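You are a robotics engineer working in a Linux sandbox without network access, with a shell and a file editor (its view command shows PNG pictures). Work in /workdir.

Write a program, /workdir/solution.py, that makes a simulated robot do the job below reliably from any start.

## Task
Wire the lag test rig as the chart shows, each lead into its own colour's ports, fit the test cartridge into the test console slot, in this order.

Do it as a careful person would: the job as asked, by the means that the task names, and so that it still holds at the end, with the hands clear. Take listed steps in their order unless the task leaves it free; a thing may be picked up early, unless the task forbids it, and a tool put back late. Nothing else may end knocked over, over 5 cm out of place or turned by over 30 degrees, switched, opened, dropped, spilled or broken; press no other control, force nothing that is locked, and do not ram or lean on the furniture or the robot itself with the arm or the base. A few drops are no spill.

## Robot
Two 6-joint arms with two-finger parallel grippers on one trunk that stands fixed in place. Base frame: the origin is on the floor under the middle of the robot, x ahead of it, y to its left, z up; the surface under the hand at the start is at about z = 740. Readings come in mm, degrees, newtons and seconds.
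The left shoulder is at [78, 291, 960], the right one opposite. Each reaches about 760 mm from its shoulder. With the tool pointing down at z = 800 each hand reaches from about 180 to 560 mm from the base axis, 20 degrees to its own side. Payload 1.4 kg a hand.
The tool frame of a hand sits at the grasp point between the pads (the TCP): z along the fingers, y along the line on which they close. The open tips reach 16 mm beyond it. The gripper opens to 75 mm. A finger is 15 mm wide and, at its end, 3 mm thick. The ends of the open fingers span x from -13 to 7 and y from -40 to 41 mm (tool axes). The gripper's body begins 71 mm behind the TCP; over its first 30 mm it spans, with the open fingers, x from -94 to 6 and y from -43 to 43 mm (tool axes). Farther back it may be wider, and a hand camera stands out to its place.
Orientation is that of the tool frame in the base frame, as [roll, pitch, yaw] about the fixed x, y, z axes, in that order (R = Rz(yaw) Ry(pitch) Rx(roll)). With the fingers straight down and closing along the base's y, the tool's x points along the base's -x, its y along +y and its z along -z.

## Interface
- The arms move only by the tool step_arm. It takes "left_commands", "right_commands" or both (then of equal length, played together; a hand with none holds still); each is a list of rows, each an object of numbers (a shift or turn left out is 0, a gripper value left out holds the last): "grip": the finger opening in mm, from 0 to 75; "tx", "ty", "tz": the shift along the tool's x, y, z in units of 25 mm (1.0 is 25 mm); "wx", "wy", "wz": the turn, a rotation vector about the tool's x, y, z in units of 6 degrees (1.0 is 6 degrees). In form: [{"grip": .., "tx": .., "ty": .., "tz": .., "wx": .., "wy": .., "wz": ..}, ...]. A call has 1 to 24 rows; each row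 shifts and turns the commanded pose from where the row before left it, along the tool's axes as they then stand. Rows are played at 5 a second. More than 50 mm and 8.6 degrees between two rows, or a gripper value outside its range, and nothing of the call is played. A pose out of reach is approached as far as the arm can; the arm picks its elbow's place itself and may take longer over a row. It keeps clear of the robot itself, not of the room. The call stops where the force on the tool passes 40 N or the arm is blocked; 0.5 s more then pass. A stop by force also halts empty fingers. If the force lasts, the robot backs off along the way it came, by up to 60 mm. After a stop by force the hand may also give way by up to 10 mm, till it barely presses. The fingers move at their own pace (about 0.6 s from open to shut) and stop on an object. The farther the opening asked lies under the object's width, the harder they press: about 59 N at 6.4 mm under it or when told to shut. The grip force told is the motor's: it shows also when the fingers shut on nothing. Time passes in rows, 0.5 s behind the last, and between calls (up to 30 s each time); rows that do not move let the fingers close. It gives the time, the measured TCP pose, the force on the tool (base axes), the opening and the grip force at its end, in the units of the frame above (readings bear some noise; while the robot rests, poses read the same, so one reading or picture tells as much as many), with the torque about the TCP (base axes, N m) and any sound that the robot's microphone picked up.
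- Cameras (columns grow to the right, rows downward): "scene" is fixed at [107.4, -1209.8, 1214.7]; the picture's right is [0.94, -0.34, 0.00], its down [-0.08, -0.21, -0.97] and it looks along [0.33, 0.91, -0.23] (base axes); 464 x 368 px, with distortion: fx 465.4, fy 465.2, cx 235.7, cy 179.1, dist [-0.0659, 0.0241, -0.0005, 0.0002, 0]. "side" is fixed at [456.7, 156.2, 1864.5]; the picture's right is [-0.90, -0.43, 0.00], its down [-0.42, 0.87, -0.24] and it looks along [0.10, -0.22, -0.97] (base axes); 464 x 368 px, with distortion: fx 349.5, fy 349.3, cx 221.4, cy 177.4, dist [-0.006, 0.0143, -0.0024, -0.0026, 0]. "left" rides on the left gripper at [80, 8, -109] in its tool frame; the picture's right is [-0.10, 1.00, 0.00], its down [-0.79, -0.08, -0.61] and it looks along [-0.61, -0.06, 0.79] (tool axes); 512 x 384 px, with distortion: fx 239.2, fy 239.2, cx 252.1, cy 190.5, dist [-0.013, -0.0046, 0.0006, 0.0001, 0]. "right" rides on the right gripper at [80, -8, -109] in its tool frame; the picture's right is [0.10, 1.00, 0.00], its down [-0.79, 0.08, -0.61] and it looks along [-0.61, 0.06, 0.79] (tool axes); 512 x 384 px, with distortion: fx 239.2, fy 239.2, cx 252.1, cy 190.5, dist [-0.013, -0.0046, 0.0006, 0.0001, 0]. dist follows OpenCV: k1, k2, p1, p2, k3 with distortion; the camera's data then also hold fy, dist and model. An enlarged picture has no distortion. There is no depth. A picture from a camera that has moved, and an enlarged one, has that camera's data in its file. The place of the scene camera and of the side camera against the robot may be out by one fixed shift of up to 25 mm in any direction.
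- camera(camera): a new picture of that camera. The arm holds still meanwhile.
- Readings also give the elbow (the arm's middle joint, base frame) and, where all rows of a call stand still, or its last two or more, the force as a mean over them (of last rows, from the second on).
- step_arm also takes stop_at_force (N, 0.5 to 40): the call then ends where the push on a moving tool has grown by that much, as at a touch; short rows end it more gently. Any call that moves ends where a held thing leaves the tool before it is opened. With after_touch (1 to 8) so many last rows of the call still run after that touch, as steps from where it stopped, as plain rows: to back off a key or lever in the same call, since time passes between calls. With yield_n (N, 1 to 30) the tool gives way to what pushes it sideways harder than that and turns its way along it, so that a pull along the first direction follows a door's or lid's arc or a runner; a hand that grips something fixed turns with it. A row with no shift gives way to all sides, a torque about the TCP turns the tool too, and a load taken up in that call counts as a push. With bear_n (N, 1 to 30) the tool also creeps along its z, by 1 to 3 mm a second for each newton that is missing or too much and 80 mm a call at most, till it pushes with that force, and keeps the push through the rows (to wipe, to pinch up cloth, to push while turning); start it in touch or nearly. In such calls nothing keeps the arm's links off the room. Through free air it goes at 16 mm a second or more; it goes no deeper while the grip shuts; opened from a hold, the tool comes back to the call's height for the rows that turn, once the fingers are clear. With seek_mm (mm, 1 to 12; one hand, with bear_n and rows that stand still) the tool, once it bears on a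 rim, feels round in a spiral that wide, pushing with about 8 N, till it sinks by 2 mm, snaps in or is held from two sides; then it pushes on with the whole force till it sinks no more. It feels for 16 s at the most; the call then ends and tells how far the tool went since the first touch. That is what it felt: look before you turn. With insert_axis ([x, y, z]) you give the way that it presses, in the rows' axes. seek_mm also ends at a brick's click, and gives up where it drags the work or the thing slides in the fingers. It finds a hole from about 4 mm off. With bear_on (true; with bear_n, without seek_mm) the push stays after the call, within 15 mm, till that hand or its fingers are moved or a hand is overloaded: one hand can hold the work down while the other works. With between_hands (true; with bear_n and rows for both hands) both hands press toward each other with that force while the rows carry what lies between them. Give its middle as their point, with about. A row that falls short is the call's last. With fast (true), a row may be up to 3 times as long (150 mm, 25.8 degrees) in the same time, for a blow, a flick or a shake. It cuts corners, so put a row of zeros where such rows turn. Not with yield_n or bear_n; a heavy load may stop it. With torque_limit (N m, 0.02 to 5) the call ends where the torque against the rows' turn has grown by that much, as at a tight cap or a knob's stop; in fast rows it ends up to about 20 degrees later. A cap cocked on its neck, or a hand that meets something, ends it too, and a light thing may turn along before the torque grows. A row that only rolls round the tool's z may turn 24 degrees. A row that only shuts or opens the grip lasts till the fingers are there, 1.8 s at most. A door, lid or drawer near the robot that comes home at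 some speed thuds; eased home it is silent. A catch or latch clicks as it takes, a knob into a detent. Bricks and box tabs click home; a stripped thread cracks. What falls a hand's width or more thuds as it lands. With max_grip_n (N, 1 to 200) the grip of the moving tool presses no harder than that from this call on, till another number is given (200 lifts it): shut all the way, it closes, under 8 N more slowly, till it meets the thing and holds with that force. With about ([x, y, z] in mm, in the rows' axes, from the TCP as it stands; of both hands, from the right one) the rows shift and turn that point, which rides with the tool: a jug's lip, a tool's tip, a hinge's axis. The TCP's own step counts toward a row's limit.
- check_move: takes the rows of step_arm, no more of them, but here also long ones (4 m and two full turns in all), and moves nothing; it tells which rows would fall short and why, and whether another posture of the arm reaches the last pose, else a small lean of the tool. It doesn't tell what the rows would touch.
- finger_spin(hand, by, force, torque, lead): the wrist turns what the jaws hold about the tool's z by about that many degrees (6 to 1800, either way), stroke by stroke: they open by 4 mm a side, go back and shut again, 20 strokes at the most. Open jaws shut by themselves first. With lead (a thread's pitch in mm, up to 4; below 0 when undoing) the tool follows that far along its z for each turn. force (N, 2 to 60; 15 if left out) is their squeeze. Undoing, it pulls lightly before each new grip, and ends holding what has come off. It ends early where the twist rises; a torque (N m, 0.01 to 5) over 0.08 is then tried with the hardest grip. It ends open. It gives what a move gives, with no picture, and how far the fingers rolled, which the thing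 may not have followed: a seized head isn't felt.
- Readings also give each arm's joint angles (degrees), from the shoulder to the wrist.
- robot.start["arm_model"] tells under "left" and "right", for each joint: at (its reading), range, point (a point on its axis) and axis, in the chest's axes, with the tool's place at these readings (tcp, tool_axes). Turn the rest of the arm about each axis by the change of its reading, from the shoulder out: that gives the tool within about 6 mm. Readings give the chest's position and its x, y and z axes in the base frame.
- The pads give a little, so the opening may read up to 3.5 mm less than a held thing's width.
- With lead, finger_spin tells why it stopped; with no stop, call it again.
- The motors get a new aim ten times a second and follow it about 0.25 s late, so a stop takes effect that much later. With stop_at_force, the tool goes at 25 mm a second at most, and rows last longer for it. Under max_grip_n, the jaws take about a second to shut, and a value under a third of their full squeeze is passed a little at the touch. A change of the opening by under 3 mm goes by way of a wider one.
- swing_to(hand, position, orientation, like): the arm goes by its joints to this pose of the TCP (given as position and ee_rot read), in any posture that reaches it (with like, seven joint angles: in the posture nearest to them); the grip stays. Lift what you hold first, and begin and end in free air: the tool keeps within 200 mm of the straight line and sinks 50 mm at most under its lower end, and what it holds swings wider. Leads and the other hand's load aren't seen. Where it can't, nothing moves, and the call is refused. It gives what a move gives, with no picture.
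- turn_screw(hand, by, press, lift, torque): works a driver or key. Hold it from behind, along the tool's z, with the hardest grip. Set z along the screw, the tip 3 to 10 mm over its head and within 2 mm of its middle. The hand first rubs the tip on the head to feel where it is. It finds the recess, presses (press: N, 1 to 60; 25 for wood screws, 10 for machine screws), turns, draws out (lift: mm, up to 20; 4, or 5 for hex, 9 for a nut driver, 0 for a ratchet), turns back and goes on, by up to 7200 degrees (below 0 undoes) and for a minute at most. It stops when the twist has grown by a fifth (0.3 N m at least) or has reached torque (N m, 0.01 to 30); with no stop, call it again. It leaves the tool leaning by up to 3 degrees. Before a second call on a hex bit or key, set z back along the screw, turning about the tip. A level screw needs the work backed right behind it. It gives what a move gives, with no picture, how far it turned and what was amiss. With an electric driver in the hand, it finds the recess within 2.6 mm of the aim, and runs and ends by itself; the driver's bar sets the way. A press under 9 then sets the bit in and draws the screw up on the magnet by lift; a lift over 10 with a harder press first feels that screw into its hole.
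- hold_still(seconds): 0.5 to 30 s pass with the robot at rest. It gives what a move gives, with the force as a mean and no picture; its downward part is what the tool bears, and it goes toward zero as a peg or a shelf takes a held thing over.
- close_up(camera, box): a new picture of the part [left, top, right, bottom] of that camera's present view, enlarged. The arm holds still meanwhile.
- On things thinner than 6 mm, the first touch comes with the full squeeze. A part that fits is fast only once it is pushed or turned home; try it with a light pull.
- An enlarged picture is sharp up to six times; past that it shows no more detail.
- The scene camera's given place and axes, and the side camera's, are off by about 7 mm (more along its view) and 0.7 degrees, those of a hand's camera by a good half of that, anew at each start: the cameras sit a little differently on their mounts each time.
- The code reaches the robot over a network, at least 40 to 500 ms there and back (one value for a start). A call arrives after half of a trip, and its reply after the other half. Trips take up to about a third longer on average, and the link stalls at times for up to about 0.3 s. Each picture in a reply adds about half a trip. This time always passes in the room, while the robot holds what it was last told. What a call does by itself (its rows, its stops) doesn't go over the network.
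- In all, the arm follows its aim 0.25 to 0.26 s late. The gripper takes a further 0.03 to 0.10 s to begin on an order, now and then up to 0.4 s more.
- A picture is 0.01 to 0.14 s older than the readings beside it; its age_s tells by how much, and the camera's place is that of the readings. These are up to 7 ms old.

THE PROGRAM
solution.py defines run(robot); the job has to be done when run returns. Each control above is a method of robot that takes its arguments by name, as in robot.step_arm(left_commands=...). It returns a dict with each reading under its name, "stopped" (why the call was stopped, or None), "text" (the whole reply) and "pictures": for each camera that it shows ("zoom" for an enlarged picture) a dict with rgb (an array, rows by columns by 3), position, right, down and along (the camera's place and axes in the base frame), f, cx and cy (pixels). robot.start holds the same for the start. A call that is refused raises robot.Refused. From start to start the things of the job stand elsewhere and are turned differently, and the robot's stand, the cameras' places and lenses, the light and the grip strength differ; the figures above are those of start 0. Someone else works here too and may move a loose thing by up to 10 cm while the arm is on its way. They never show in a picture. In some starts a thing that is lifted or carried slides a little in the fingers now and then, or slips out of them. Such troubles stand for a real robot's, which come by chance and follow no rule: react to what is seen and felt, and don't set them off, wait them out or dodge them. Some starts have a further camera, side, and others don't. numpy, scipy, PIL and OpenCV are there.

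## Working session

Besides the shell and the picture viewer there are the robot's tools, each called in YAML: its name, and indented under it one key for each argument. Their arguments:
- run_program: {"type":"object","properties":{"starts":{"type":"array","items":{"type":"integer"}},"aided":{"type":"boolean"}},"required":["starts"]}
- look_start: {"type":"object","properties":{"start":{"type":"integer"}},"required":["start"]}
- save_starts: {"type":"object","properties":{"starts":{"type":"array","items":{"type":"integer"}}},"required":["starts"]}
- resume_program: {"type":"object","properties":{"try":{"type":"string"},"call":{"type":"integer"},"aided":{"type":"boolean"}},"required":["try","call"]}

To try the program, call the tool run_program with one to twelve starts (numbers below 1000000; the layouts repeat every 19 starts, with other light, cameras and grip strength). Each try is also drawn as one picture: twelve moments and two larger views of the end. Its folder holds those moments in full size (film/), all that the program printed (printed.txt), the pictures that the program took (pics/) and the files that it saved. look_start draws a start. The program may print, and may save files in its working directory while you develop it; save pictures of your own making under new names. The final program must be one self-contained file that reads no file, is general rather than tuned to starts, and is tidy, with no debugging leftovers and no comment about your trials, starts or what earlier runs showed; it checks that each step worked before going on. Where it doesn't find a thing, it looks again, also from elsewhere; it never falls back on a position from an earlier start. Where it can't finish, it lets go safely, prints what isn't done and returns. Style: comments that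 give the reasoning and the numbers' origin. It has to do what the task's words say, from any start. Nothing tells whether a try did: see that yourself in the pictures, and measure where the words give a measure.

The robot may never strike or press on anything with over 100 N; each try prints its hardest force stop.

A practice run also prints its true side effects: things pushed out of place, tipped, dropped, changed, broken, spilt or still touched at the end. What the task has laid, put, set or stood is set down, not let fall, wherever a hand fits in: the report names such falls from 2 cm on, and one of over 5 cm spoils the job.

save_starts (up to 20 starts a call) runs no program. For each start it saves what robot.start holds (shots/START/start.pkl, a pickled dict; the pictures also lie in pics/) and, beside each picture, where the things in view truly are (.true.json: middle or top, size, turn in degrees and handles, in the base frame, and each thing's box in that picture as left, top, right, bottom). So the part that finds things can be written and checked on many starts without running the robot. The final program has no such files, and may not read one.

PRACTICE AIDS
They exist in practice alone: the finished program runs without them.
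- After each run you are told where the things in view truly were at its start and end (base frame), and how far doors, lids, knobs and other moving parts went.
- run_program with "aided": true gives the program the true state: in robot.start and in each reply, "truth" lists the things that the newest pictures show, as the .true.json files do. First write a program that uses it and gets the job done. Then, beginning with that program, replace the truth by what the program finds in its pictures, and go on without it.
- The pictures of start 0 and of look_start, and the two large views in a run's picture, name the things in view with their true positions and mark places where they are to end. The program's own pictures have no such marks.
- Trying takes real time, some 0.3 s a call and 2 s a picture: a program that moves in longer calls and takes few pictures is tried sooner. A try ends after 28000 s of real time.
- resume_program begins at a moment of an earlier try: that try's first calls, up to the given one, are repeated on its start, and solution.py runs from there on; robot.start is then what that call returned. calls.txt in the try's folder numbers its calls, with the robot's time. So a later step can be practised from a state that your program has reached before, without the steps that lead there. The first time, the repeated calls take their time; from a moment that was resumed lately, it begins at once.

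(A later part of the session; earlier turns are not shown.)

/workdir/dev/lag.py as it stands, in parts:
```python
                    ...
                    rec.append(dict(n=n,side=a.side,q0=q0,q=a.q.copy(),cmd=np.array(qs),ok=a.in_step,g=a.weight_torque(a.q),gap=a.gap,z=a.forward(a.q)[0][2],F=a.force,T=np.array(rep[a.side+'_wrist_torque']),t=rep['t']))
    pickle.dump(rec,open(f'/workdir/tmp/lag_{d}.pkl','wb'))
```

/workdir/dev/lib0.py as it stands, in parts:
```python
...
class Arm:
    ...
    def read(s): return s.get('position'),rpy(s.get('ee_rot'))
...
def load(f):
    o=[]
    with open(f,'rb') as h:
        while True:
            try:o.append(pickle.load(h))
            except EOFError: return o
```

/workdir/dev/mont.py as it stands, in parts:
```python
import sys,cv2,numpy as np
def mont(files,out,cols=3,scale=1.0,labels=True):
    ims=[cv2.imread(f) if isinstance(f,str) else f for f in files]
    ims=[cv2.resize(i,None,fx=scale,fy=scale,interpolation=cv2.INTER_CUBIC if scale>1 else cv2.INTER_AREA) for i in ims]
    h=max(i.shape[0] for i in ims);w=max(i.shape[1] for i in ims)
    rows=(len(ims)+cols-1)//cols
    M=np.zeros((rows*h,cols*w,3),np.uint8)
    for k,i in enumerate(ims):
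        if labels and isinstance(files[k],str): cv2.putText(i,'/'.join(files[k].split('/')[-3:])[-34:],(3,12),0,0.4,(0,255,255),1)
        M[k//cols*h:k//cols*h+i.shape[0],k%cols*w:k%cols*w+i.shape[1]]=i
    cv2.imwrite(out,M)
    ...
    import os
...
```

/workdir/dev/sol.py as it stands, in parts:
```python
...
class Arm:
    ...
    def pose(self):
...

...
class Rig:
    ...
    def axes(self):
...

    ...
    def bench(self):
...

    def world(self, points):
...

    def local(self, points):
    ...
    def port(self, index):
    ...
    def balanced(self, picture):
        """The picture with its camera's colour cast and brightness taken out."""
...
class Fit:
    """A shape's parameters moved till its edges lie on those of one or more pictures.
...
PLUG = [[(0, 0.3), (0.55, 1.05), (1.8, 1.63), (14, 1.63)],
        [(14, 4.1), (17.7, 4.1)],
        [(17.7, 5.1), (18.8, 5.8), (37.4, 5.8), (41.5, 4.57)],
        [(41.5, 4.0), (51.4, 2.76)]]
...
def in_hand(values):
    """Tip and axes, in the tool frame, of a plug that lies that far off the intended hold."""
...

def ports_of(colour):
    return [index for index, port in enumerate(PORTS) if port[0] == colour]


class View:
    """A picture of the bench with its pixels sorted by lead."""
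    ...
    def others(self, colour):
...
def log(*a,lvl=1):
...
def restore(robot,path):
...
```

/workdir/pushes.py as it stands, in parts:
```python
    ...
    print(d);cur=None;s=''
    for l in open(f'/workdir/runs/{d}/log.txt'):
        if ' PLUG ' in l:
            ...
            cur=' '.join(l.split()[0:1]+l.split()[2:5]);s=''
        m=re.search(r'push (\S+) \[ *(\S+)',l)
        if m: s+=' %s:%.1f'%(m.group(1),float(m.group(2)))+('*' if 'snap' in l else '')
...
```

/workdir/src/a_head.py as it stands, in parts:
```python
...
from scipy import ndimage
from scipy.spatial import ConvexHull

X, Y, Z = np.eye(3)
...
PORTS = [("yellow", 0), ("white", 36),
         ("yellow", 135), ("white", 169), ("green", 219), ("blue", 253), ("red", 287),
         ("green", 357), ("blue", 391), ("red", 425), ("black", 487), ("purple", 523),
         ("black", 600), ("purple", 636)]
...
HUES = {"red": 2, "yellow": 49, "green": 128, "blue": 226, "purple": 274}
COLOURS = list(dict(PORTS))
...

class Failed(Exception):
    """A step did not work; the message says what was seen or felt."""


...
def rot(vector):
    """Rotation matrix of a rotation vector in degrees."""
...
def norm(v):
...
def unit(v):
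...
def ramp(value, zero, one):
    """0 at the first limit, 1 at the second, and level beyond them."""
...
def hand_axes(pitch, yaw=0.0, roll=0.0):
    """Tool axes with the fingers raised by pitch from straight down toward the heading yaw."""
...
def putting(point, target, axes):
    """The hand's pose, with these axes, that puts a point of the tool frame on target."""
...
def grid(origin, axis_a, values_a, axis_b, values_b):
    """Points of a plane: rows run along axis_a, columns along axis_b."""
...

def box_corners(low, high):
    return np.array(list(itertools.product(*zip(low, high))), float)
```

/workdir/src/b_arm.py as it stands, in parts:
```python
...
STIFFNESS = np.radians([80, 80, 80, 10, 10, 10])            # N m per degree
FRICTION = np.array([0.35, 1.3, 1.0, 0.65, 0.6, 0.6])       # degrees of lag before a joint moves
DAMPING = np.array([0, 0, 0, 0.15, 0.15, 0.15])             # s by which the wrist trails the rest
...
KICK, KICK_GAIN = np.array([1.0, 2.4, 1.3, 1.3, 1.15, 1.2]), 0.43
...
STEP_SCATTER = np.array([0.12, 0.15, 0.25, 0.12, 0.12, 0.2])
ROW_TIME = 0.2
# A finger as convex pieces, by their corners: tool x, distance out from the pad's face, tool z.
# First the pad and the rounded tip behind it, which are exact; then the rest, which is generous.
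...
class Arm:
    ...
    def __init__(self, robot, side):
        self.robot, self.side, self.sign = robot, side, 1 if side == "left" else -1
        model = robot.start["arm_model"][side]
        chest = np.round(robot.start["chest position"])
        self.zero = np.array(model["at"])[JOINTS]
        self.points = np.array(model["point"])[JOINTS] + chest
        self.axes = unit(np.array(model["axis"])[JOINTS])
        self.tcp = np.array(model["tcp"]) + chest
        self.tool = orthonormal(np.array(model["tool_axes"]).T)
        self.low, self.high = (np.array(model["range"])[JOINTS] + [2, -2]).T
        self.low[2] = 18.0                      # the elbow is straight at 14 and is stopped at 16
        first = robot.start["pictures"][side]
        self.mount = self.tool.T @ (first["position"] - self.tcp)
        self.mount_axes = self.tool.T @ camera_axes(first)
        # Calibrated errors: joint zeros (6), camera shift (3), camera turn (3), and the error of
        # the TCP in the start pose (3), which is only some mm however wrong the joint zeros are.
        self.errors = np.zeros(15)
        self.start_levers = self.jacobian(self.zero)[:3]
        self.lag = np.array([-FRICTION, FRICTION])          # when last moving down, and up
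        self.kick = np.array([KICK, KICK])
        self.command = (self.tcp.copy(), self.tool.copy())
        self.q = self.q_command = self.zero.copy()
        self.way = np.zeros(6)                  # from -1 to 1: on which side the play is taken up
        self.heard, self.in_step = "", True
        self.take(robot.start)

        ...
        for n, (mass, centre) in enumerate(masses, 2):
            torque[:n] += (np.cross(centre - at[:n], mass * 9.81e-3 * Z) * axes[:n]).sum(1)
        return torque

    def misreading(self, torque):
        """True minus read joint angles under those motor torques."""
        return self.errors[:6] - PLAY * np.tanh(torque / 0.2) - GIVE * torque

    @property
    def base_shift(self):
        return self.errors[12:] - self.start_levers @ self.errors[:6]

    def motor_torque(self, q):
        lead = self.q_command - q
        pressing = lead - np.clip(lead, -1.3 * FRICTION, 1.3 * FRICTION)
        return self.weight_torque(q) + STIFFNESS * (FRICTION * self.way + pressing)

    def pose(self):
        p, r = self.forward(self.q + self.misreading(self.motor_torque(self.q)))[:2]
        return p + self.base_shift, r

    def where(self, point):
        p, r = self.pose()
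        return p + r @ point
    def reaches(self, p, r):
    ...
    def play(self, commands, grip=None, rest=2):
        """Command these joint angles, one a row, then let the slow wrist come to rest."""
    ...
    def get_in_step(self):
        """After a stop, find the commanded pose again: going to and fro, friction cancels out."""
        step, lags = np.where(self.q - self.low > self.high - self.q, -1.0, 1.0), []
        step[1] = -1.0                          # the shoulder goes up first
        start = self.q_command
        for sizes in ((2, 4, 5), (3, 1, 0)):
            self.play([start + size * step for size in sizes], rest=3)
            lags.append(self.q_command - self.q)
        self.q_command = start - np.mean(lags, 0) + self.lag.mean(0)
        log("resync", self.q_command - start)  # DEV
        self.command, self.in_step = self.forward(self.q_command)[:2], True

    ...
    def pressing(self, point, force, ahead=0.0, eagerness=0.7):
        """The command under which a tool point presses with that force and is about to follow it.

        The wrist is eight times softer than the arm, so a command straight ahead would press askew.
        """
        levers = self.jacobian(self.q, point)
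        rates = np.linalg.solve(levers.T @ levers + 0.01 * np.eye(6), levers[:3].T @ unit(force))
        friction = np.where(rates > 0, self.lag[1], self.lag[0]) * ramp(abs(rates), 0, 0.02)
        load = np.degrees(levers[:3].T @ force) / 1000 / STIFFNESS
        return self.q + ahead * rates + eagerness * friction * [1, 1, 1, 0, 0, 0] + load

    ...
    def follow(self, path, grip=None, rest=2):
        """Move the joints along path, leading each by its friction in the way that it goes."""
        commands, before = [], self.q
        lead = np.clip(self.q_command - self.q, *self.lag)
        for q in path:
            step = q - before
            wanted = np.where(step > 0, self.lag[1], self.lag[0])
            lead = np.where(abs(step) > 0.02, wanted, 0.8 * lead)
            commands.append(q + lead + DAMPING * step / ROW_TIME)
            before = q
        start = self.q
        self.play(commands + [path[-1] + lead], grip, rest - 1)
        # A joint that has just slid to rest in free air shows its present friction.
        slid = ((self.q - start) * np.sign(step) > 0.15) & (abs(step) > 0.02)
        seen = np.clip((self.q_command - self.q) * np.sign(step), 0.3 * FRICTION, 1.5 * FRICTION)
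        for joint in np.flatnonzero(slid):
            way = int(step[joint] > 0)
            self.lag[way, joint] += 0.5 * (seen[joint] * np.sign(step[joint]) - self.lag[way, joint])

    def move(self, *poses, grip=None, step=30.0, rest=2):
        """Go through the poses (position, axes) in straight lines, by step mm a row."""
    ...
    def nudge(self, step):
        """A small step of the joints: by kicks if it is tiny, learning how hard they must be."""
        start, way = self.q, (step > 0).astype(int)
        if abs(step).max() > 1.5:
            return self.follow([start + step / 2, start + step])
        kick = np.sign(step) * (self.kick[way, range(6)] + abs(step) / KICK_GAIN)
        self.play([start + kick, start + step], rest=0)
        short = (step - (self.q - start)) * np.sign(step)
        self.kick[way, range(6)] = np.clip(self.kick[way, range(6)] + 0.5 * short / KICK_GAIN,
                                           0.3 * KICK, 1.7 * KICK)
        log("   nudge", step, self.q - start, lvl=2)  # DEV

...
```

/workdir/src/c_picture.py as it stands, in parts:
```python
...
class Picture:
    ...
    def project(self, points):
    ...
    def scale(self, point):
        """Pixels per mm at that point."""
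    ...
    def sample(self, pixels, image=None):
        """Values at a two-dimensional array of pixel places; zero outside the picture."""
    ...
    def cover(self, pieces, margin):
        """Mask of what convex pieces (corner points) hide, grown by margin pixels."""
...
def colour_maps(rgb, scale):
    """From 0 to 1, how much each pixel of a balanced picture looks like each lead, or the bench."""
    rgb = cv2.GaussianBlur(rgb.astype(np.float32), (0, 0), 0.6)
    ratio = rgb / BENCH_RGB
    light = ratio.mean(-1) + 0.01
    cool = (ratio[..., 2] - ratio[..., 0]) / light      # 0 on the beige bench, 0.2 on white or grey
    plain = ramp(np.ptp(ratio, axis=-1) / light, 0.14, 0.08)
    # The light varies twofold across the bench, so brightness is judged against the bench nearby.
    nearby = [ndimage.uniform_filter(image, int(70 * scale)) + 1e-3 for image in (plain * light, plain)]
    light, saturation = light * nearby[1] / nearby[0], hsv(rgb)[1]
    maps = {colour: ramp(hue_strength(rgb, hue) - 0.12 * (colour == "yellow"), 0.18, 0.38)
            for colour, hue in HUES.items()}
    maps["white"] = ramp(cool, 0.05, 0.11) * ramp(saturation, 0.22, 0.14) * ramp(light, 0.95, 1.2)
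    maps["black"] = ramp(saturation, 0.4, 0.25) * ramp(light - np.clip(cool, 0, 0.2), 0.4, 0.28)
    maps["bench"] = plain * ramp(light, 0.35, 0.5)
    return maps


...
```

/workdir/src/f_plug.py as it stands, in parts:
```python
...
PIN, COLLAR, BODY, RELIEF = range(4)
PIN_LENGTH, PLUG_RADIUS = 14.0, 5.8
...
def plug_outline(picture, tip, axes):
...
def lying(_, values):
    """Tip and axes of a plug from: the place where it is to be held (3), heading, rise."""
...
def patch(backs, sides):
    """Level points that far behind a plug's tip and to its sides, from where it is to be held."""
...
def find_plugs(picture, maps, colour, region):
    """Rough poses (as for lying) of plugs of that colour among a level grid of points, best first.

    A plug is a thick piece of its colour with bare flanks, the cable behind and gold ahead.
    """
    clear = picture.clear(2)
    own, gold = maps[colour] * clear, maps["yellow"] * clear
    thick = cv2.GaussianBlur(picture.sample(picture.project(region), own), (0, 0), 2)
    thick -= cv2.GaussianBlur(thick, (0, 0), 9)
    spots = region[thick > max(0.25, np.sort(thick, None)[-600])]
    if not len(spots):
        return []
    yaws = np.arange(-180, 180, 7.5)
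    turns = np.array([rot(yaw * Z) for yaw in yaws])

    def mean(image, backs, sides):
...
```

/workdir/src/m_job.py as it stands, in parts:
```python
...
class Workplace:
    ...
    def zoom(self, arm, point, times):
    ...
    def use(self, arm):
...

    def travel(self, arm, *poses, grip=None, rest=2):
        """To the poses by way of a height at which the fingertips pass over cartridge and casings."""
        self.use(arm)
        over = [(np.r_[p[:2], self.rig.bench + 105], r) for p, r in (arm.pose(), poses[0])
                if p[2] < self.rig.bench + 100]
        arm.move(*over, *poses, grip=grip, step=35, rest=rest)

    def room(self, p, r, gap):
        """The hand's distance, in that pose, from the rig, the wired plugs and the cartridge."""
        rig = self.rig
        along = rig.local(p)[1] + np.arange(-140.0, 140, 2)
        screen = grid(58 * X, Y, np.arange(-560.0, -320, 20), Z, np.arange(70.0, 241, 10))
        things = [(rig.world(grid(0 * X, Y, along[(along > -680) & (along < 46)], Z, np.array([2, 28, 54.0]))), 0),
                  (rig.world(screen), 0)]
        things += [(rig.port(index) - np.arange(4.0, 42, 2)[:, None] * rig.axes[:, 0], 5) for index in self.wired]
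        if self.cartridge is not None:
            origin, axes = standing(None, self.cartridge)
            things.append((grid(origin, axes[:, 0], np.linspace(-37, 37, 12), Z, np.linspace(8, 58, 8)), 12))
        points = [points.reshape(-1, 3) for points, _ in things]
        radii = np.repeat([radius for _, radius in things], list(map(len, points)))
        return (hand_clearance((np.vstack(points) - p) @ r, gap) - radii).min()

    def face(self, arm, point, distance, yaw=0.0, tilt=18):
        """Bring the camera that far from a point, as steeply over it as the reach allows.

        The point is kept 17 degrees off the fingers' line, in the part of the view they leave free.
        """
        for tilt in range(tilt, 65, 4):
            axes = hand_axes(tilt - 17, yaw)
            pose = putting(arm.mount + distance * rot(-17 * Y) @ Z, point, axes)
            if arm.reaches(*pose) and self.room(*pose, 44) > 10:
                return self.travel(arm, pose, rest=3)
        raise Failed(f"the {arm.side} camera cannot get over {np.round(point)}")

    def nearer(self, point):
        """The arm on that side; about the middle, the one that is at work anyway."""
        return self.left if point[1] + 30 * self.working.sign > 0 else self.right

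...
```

```bash
cd /workdir/dev; cat > jam.py <<'E'
from util import *
import re
rows=[]
for d in sys.argv[1:]:
    rec={e['n']:e for e in pickle.load(open(f'/workdir/tmp/lag_{d}.pkl','rb'))}
    ck=sorted(glob.glob(f'/workdir/runs/{d}/ck_*.pkl'))[0];w,_=restore(None,ck);seq=[]
    for l in list(open(f'/workdir/runs/{d}/log.txt'))+['[0] PLUG a 0 left']:
        if not l.startswith('['):continue
        n=int(l[1:l.index(']')])
        if ' PLUG ' in l:
            if len(seq)>1 and seq[-1][0]>8: rows.append((seq[-1][0]+2*(not seq[-1][1]),d[-2:],idx,side[0],[s[2] for s in seq[:1]+seq[-2:]]))
            seq=[];idx,side=l.split()[3:5]
        if '] hold' in l and not seq: hold=np.array(re.search(r'hold \[(.*?)\]',l).group(1).split(),float)
        m=re.search(r'push (\S+)',l)
        if m:
            a=getattr(w.place,side);e=rec[n];a.q=e['q'];a.q_command=e['cmd'][-1];a.way=np.sign(a.q_command-a.q)
            ax=w.rig.axes.T@a.pose()[1]@in_hand(hold)[1][:,0]
            seq.append((int(m.group(1)),'snap' in l,np.degrees(ax[1:]).round(1)))
for r in sorted(rows,key=lambda r:r[0]):print(*r[:4],*r[4])
E
python3 jam.py 014_start0 014_start3 014_start9 014_start15
```

```text
11 t0 1 l [0.9 2.5] [0.9 2.5] [1.  2.5]
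13 t0 0 l [0.8 2.7] [0.8 2.7] [0.8 3. ]
13 t0 10 r [-0.4  2.9] [-0.3  2.8] [-0.5  3. ]
13 t0 8 r [-0.5  3.4] [-0.8  3.5] [-0.8  3.5]
13 t0 9 r [-1.4  2.3] [-1.3  2.3] [-1.5  2.7]
13 t0 13 r [0.3 2.3] [0.4 2.3] [0.4 2.5]
13 t3 2 l [1.  2.7] [1.  2.6] [1.1 2.8]
13 t3 5 l [1.  2.6] [1.  2.4] [1.3 2.6]
13 t9 11 r [-0.6  2.4] [-0.6  2.2] [-0.7  2.2]
13 t9 5 l [0.4 1.9] [0.3 1.5] [0.6 1.6]
13 t9 2 l [0.4 2.5] [0.5 2.2] [0.8 2.2]
13 t9 1 l [-0.   2.3] [-0.4  2. ] [-0.5  2.1]
13 t9 7 l [0.6 2.6] [0.7 2.3] [1.  2.4]
13 15 13 r [-0.2  3. ] [-0.2  2.7] [-0.1  2.8]
13 15 6 l [0.9 2.7] [0.9 2.6] [1.1 2.9]
13 15 3 l [-2.4  2.3] [-2.5  2.2] [-2.6  2.4]
13 15 1 l [-1.5  2.1] [-1.7  1.6] [-1.9  1.8]
15 t0 2 l [0.2 3.6] [0.4 3.2] [0.5 3.4]
15 t0 3 l [0.5 3.6] [0.8 3.5] [0.9 3.6]
15 t0 4 l [0.8 3.3] [1.  3.2] [1.2 3.4]
15 t0 7 r [-0.9  3.3] [-1.1  3.2] [-1.3  3.4]
15 t3 7 l [0.7 2.7] [0.7 2.5] [1.1 2.7]
15 t3 6 l [2.2 2.3] [2.4 2. ] [2.6 2.1]
15 t3 12 r [0.2 3. ] [0.2 2.8] [0.3 2.9]
15 t3 3 l [0.3 3. ] [0.4 2.7] [0.5 2.8]
15 t3 1 l [0.7 2.8] [0.5 2.5] [0.7 2.6]
15 t9 6 l [1.1 2.3] [1.4 2. ] [1.6 2.2]
15 t9 9 r [-0.8  3.4] [-1.   2.9] [-1.2  3.2]
15 t9 13 r [0.3 2.6] [0.3 2.2] [0.5 2.4]
15 t9 12 r [-0.2  3.3] [-0.1  2.8] [-0.2  3. ]
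15 t9 8 r [-0.4  2.8] [-0.6  2.4] [-0.9  2.6]
15 t9 0 l [-0.4  3.4] [-0.3  2.5] [-0.3  2.8]
15 t9 3 l [1.  1.3] [1.1 1.1] [1.3 1. ]
15 15 0 l [-1.   3.3] [-1.1  2.7] [-1.   2.9]
15 15 2 l [0.4 3.1] [0.4 2.7] [0.6 2.9]
15 15 12 r [-0.9  3.2] [-1.  3.] [-1.1  3.2]
15 15 8 l [0.6 3.2] [0.8 3. ] [0.9 3. ]
15 15 5 l [-0.  4.] [-0.1  3.5] [0.1 3.6]
17 t0 12 r [0.1 3.2] [0.1 3.4] [0.1 3.5]
17 t0 6 r [-0.3  3.8] [-0.6  3.8] [-0.8  4.1]
17 t0 11 r [0.6 3.4] [0.5 3.4] [0.4 4.2]
17 t3 0 l [-0.4  3.3] [-0.5  3.1] [-0.8  3.4]
17 t3 4 l [0.9 3.2] [1.  3.1] [1.2 3.4]
17 t3 8 r [-0.8  2.9] [-1.   2.8] [-1.2  3. ]
17 t3 9 r [-0.5  3.5] [-0.8  3.4] [-1.   3.6]
17 t9 10 r [-0.6  2.7] [-0.8  2.6] [-0.9  2.6]
17 15 11 r [-0.6  3.4] [-0.9  3.2] [-1.   3.3]
17 15 10 r [-0.6  3.5] [-0.9  3.3] [-1.  3.]
17 15 7 l [0.1 4.8] [-1.   3.9] [-1.2  4.2]
17 15 4 l [-2.2  3.7] [-2.9  3.1] [-2.9  2.8]
19 t3 10 r [-0.8  3.5] [-0.9  3.1] [-1.   2.8]
19 t3 13 r [0.3 3.9] [0.4 3.5] [0.3 3.2]
19 t3 11 r [-0.3  1.8] [-0.5  1.8] [-0.5  1.8]
19 15 9 r [-1.9  3.6] [-2.3  3.6] [-2.3  3.6]
```

```bash
cd /workdir && cp -r src src_v1 && cat > src/h_scene.py <<'E'
# ------------------------------------------------------------------ the leads in three dimensions
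class Scene:
    """The leads about a point, from pictures of one hand's camera taken from different places.

    The leads are stiff: wired ones hang in the air, and so may a loose plug. One picture will do
    only while everything still lies on the bench.
    """

    def __init__(self, rig, centre, pictures):
        self.rig, self.centre, self.pictures, self.maps = rig, centre, pictures, []
        for picture in pictures:
            maps, clear = colour_maps(rig.balanced(picture), picture.focal[0] / 250), picture.clear(2)
            # The casings are dark, pale or orange, and bear coloured rings: they would pass for leads.
            clear *= 1 - picture.cover([rig.world(box_corners((-2, -690, 0), (120, 50, 70)))], 0)
            self.maps.append({colour: maps[colour] * clear for colour in COLOURS})
            self.maps[-1]["empty"] = clear * (1 - np.max([maps[colour] for colour in COLOURS], 0))

    def shows(self, name, points):
        """One map's values at a two-dimensional array of points, for each picture."""
        return np.array([picture.sample(picture.project(points), maps[name])
                         for picture, maps in zip(self.pictures, self.maps)])

    def views(self, colour):
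        """The pictures, each with a mask of what is not hidden by the fingers or another lead."""
        return [(picture, picture.clear(1) * (np.max([maps[c] for c in HUES if c != colour], 0) < 0.9))
                for picture, maps in zip(self.pictures, self.maps)]

    def loose_plugs(self, colour):
        """The plugs of that colour that are in no port, surest first."""
        region = self.rig.world(grid(self.rig.local(self.centre) * Y + PLUG_RADIUS * Z,
                                     X, np.arange(-340, 5, 1.5), Y, np.arange(-230, 230, 1.5)))
        heights, found = np.arange(0, 50, 1.5), []
        spread = [4, 4, 4, 8, 12] if len(self.pictures) > 1 else [4, 4, 1.5, 6, 3]
        for picture, maps in zip(self.pictures, self.maps):
            for score, plug in find_plugs(picture, maps, colour, region):
                # Slide it up the line of sight till the other pictures show it too.
                ray = (picture.eye - plug[:3]) / (picture.eye - plug[:3])[2]
                body = plug[:3] + patch(range(20, 41, 4), (-4, 0, 4)) @ rot(plug[3] * Z).T
                agreed = self.shows(colour, body + heights[:, None, None] * ray).mean((0, 2))
                plug[:3] += heights[(agreed - heights / 300).argmax()] * ray
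                if self.in_a_port(plug) or any(norm(plug[:3] - other[:3]) < 9 for _, other in found):
                    continue
                fit = Fit(self.views(colour), lying, plug_outline, plug, spread, 3)
                log("  plug", colour, self.rig.local(fit.values[:3]), fit.values[3:], score, fit.share(), agreed.max(), lvl=2)  # DEV
                # Plugs score 1.6 and more; bends of a cable, shadows and the cartridge 1.3 at most.
                if score + fit.share() > 1.4 and not self.in_a_port(fit.values):
                    found.append((score + fit.share(), fit.values))
        return [plug for _, plug in sorted(found, key=lambda item: -item[0])]

    def in_a_port(self, plug):
        return any(norm((plug[:3] - self.rig.port(index) + 20 * X) / [16, 6, 8]) < 1 for index in range(len(PORTS)))

    def depth_in(self, index):
        """How deep a plug's pin is in that port; None if no plug of its colour shows there."""
        def place(_, values):
            return self.rig.port(index) + self.rig.axes @ values, self.rig.axes

        def edges(picture, tip, axes):
            points, normals, parts = plug_outline(picture, tip, axes)
            return points[parts >= BODY], normals[parts >= BODY], parts[parts >= BODY]

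        colour = PORTS[index][0]
        fit = max((Fit(self.views(colour), place, edges, [depth, 0, 0], [4, 1, 0.5], 2.5)
                   for depth in (PIN_LENGTH, 10, 6)), key=Fit.share)
        tail = self.rig.port(index) + grid(fit.values, -X, np.arange(39.0, 51), Y, np.array([-1.5, 1.5]))
        log("  port", index, fit.values, fit.share(), self.shows(colour, tail).mean((1, 2)), self.shows("empty", tail).mean((1, 2)), lvl=2)  # DEV
        there = self.shows(colour, tail).mean() > 0.25 and self.shows("empty", tail).mean((1, 2)).max() < 0.6
        return fit.values[0] if there and fit.share() > 0.4 else None

    def cables(self):
        """Points on the middle lines of all leads, and each one's colour.

        A point belongs to a lead if all three pictures show its colour there, or two do and it is
        hidden in the third. Of the points above one another that pass, the best match is taken.
        """
        x, y, _ = self.rig.local(self.centre)
        plan = grid(y * Y, X, np.arange(x - 130, min(x + 130, -5), 2), Y, np.arange(-160.0, 160, 2))
        points = self.rig.world(plan.reshape(-1, 1, 3) + np.arange(2.5, 66, 2)[:, None] * Z)
        pixels, found = [picture.project(points) for picture in self.pictures], []
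        for colour in COLOURS:
            match = 0
            for picture, maps, at in zip(self.pictures, self.maps, pixels):
                own = sum(share * cv2.GaussianBlur(maps[colour], (0, 0), blur * picture.scale(self.centre))
                          for share, blur in ((0.85, 1.0), (0.3, 4.0)))
                match = match + np.maximum(picture.sample(at, own), 0.45 * (1 - picture.sample(at, maps["empty"])))
            found.append(points[(match > 2.25) & (match == ndimage.maximum_filter1d(match, 11))])
        return np.vstack(found), np.repeat(COLOURS, list(map(len, found)))


def trace(plug, cable):
    """A lead's middle line, by the millimetre from the plug's tip back, given points of its cable."""
    tip, axes = lying(None, plug)
    line, way = list(tip - np.arange(52)[:, None] * axes[:, 0]), -axes[:, 0]
    while len(line) < 120:
        end = line[-1] + 4 * way
        near = cable[norm((cable - end) * [1, 1, 0.6]) < 4.5]
        step = unit((near.mean(0) + end) / 2 - line[-1]) if len(near) else way
        line += list(line[-1] + np.arange(1, 5)[:, None] * step)
        way = unit(way + step)
    return np.array(line)


E
python3 - <<'E'
import re
p='/workdir/src/a_head.py';s=open(p).read()
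s=s.replace("from scipy.spatial import ConvexHull\n","from scipy.spatial import ConvexHull, cKDTree\n")
s=s.replace('''def box_corners(low, high):''','''def plan_distance(points, others):
    """Each point's distance, seen from above, from the nearest of the others; 100 at most."""
    return np.minimum(cKDTree(others[:, :2]).query(points[..., :2])[0], 100)


def box_corners(low, high):''')
s=s.replace('''class Failed(Exception):''','''def ports_of(colour):
    return [index for index, port in enumerate(PORTS) if port[0] == colour]


class Failed(Exception):''')
open(p,'w').write(s)

p='/workdir/src/b_arm.py';s=open(p).read()
s=s.replace("FRICTION = np.array([0.35, 1.3, 1.0, 0.65, 0.6, 0.6]) ","FRICTION = np.array([0.35, 1.3, 0.9, 0.65, 0.6, 0.6]) ")
s=s.replace('''        self.kick = np.array([KICK, KICK])
''','''        self.bias = np.zeros(6)                 # the lead that a steady load needs, such as a cable's
        self.kick = np.array([KICK, KICK])
''')
s=s.replace('''    def motor_torque(self, q):
        lead = self.q_command - q
''','''    @property
    def at_rest(self):
        """The command under which the arm stays where it is and presses on nothing."""
        return self.q + self.bias

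    def motor_torque(self, q):
        lead = self.q_command - q
''')
s=s.replace("        self.q_command = start - np.mean(lags, 0) + self.lag.mean(0)\n","        self.q_command = start - np.mean(lags, 0) + self.bias * [1, 1, 1, 0, 0, 0]\n")
s=s.replace("        return self.q + ahead * rates + eagerness","        return self.at_rest + ahead * rates + eagerness")
s=s.replace('''        lead = np.clip(self.q_command - self.q, *self.lag)
''','''        lead = np.clip(self.q_command - self.at_rest, *self.lag)
''')
s=s.replace('''            commands.append(q + lead + DAMPING * step / ROW_TIME)
            before = q
        start = self.q
        self.play(commands + [path[-1] + lead], grip, rest - 1)
''','''            commands.append(q + self.bias + lead + DAMPING * step / ROW_TIME)
            before = q
        start = self.q
        self.play(commands + [path[-1] + self.bias + lead], grip, rest - 1)
        # What is left of the lead beyond friction is borne by a load.
        lead, slack = self.q_command - self.q, FRICTION + DAMPING * abs(step)
        self.bias = np.clip(np.clip(self.bias * [0.8, 0.8, 0.8, 0.3, 0.3, 0.3], lead - slack, lead + slack),
                            -MOST_BIAS, MOST_BIAS)
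''')
s=s.replace("seen = np.clip((self.q_command - self.q) * np.sign(step), 0.3 * FRICTION, 1.5 * FRICTION)","seen = np.clip((lead - self.bias) * np.sign(step), 0.3 * FRICTION, 1.5 * FRICTION)")
s=s.replace('''        self.play([start + kick, start + step], rest=0)
        short = (step - (self.q - start)) * np.sign(step)
''','''        self.play([self.at_rest + kick, self.at_rest + step], rest=0)
        short = step - (self.q - start)
        # A shortfall well over the scatter means a load; the rest is put down to the kick.
        load = short - np.clip(short, -2 * STEP_SCATTER, 2 * STEP_SCATTER)
        self.bias = np.clip(self.bias + load, -MOST_BIAS, MOST_BIAS)
        short = (short - load) * np.sign(step)
''')
s=s.replace('log("   nudge", step, self.q - start, lvl=2)','log("   nudge", step, self.q - start, self.bias, lvl=2)')
s=s.replace("ROW_TIME = 0.2\n","MOST_BIAS = np.array([1.0, 1.5, 2, 4, 4, 1])                # degrees; about 4 N at the fingers\nROW_TIME = 0.2\n")
open(p,'w').write(s)

p='/workdir/src/f_plug.py';s=open(p).read()
s=s.replace('''    clear = picture.clear(2)
    own, gold = maps[colour] * clear, maps["yellow"] * clear
''','''    own, gold = maps[colour], maps["yellow"]
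''')
open(p,'w').write(s)

p='/workdir/src/c_picture.py';s=open(p).read()
s=s.replace('''    maps["bench"] = plain * ramp(light, 0.35, 0.5)
''','').replace("looks like each lead, or the bench.","looks like each lead.")
open(p,'w').write(s)

p='/workdir/src/m_job.py';s=open(p).read()
a=s.index("    def travel(");b=s.index("    def room(")
s=s[:a]+'''    def travel(self, arm, pose, grip=None):
        """To the pose by way of a height at which the fingertips pass over cartridge and casings."""
        self.use(arm)
        over = [(np.r_[p[:2], max(p[2], self.rig.bench + 105)], r) for p, r in (arm.pose(), pose)]
        low = pose[0][2] < self.rig.bench + 105
        arm.move(*over, grip=grip, step=40, rest=1 if low else 3)
        if low:
            arm.move(pose, step=16, rest=3)

'''+s[b:]
a=s.index("    def face(");b=s.index("    def nearer(")
s=s[:a]+'''    def face(self, arm, point, distance, yaw=0.0, tilt=18, aside=0.0):
        """Bring the camera that far from a point, as steeply over it as the reach allows.

        The point is kept 17 degrees off the fingers' line, in the part of the view they leave free.
        """
        for tilt in range(tilt, 65, 4):
            axes = hand_axes(tilt - 17, yaw)
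            pose = putting(arm.mount + distance * rot(-17 * Y) @ Z, point + aside * Y, axes)
            if arm.reaches(*pose) and self.room(*pose, 44) > 10:
                self.travel(arm, pose)
                return tilt
        raise Failed(f"the {arm.side} camera cannot get over {np.round(point)}")

    def look_around(self, point):
        """A scene from three places: steeply, then more aslant from either side."""
        arm = self.nearer(point)
        tilt = self.face(arm, point - 20 * X, 270)
        pictures = [self.zoom(arm, point, 1.8)]
        left = np.clip(20 - self.rig.local(point)[1], 0, 100)       # the shelves stand past the console
        for aside in (left, left - 200)[::-arm.sign]:
            self.face(arm, point - 20 * X, 270, tilt=min(tilt + 14, 46), aside=aside)
            pictures.append(self.zoom(arm, point, 1.8))
        return Scene(self.rig, point, pictures)

'''+s[b:]
open(p,'w').write(s)
E
```

```text
(no output)
```

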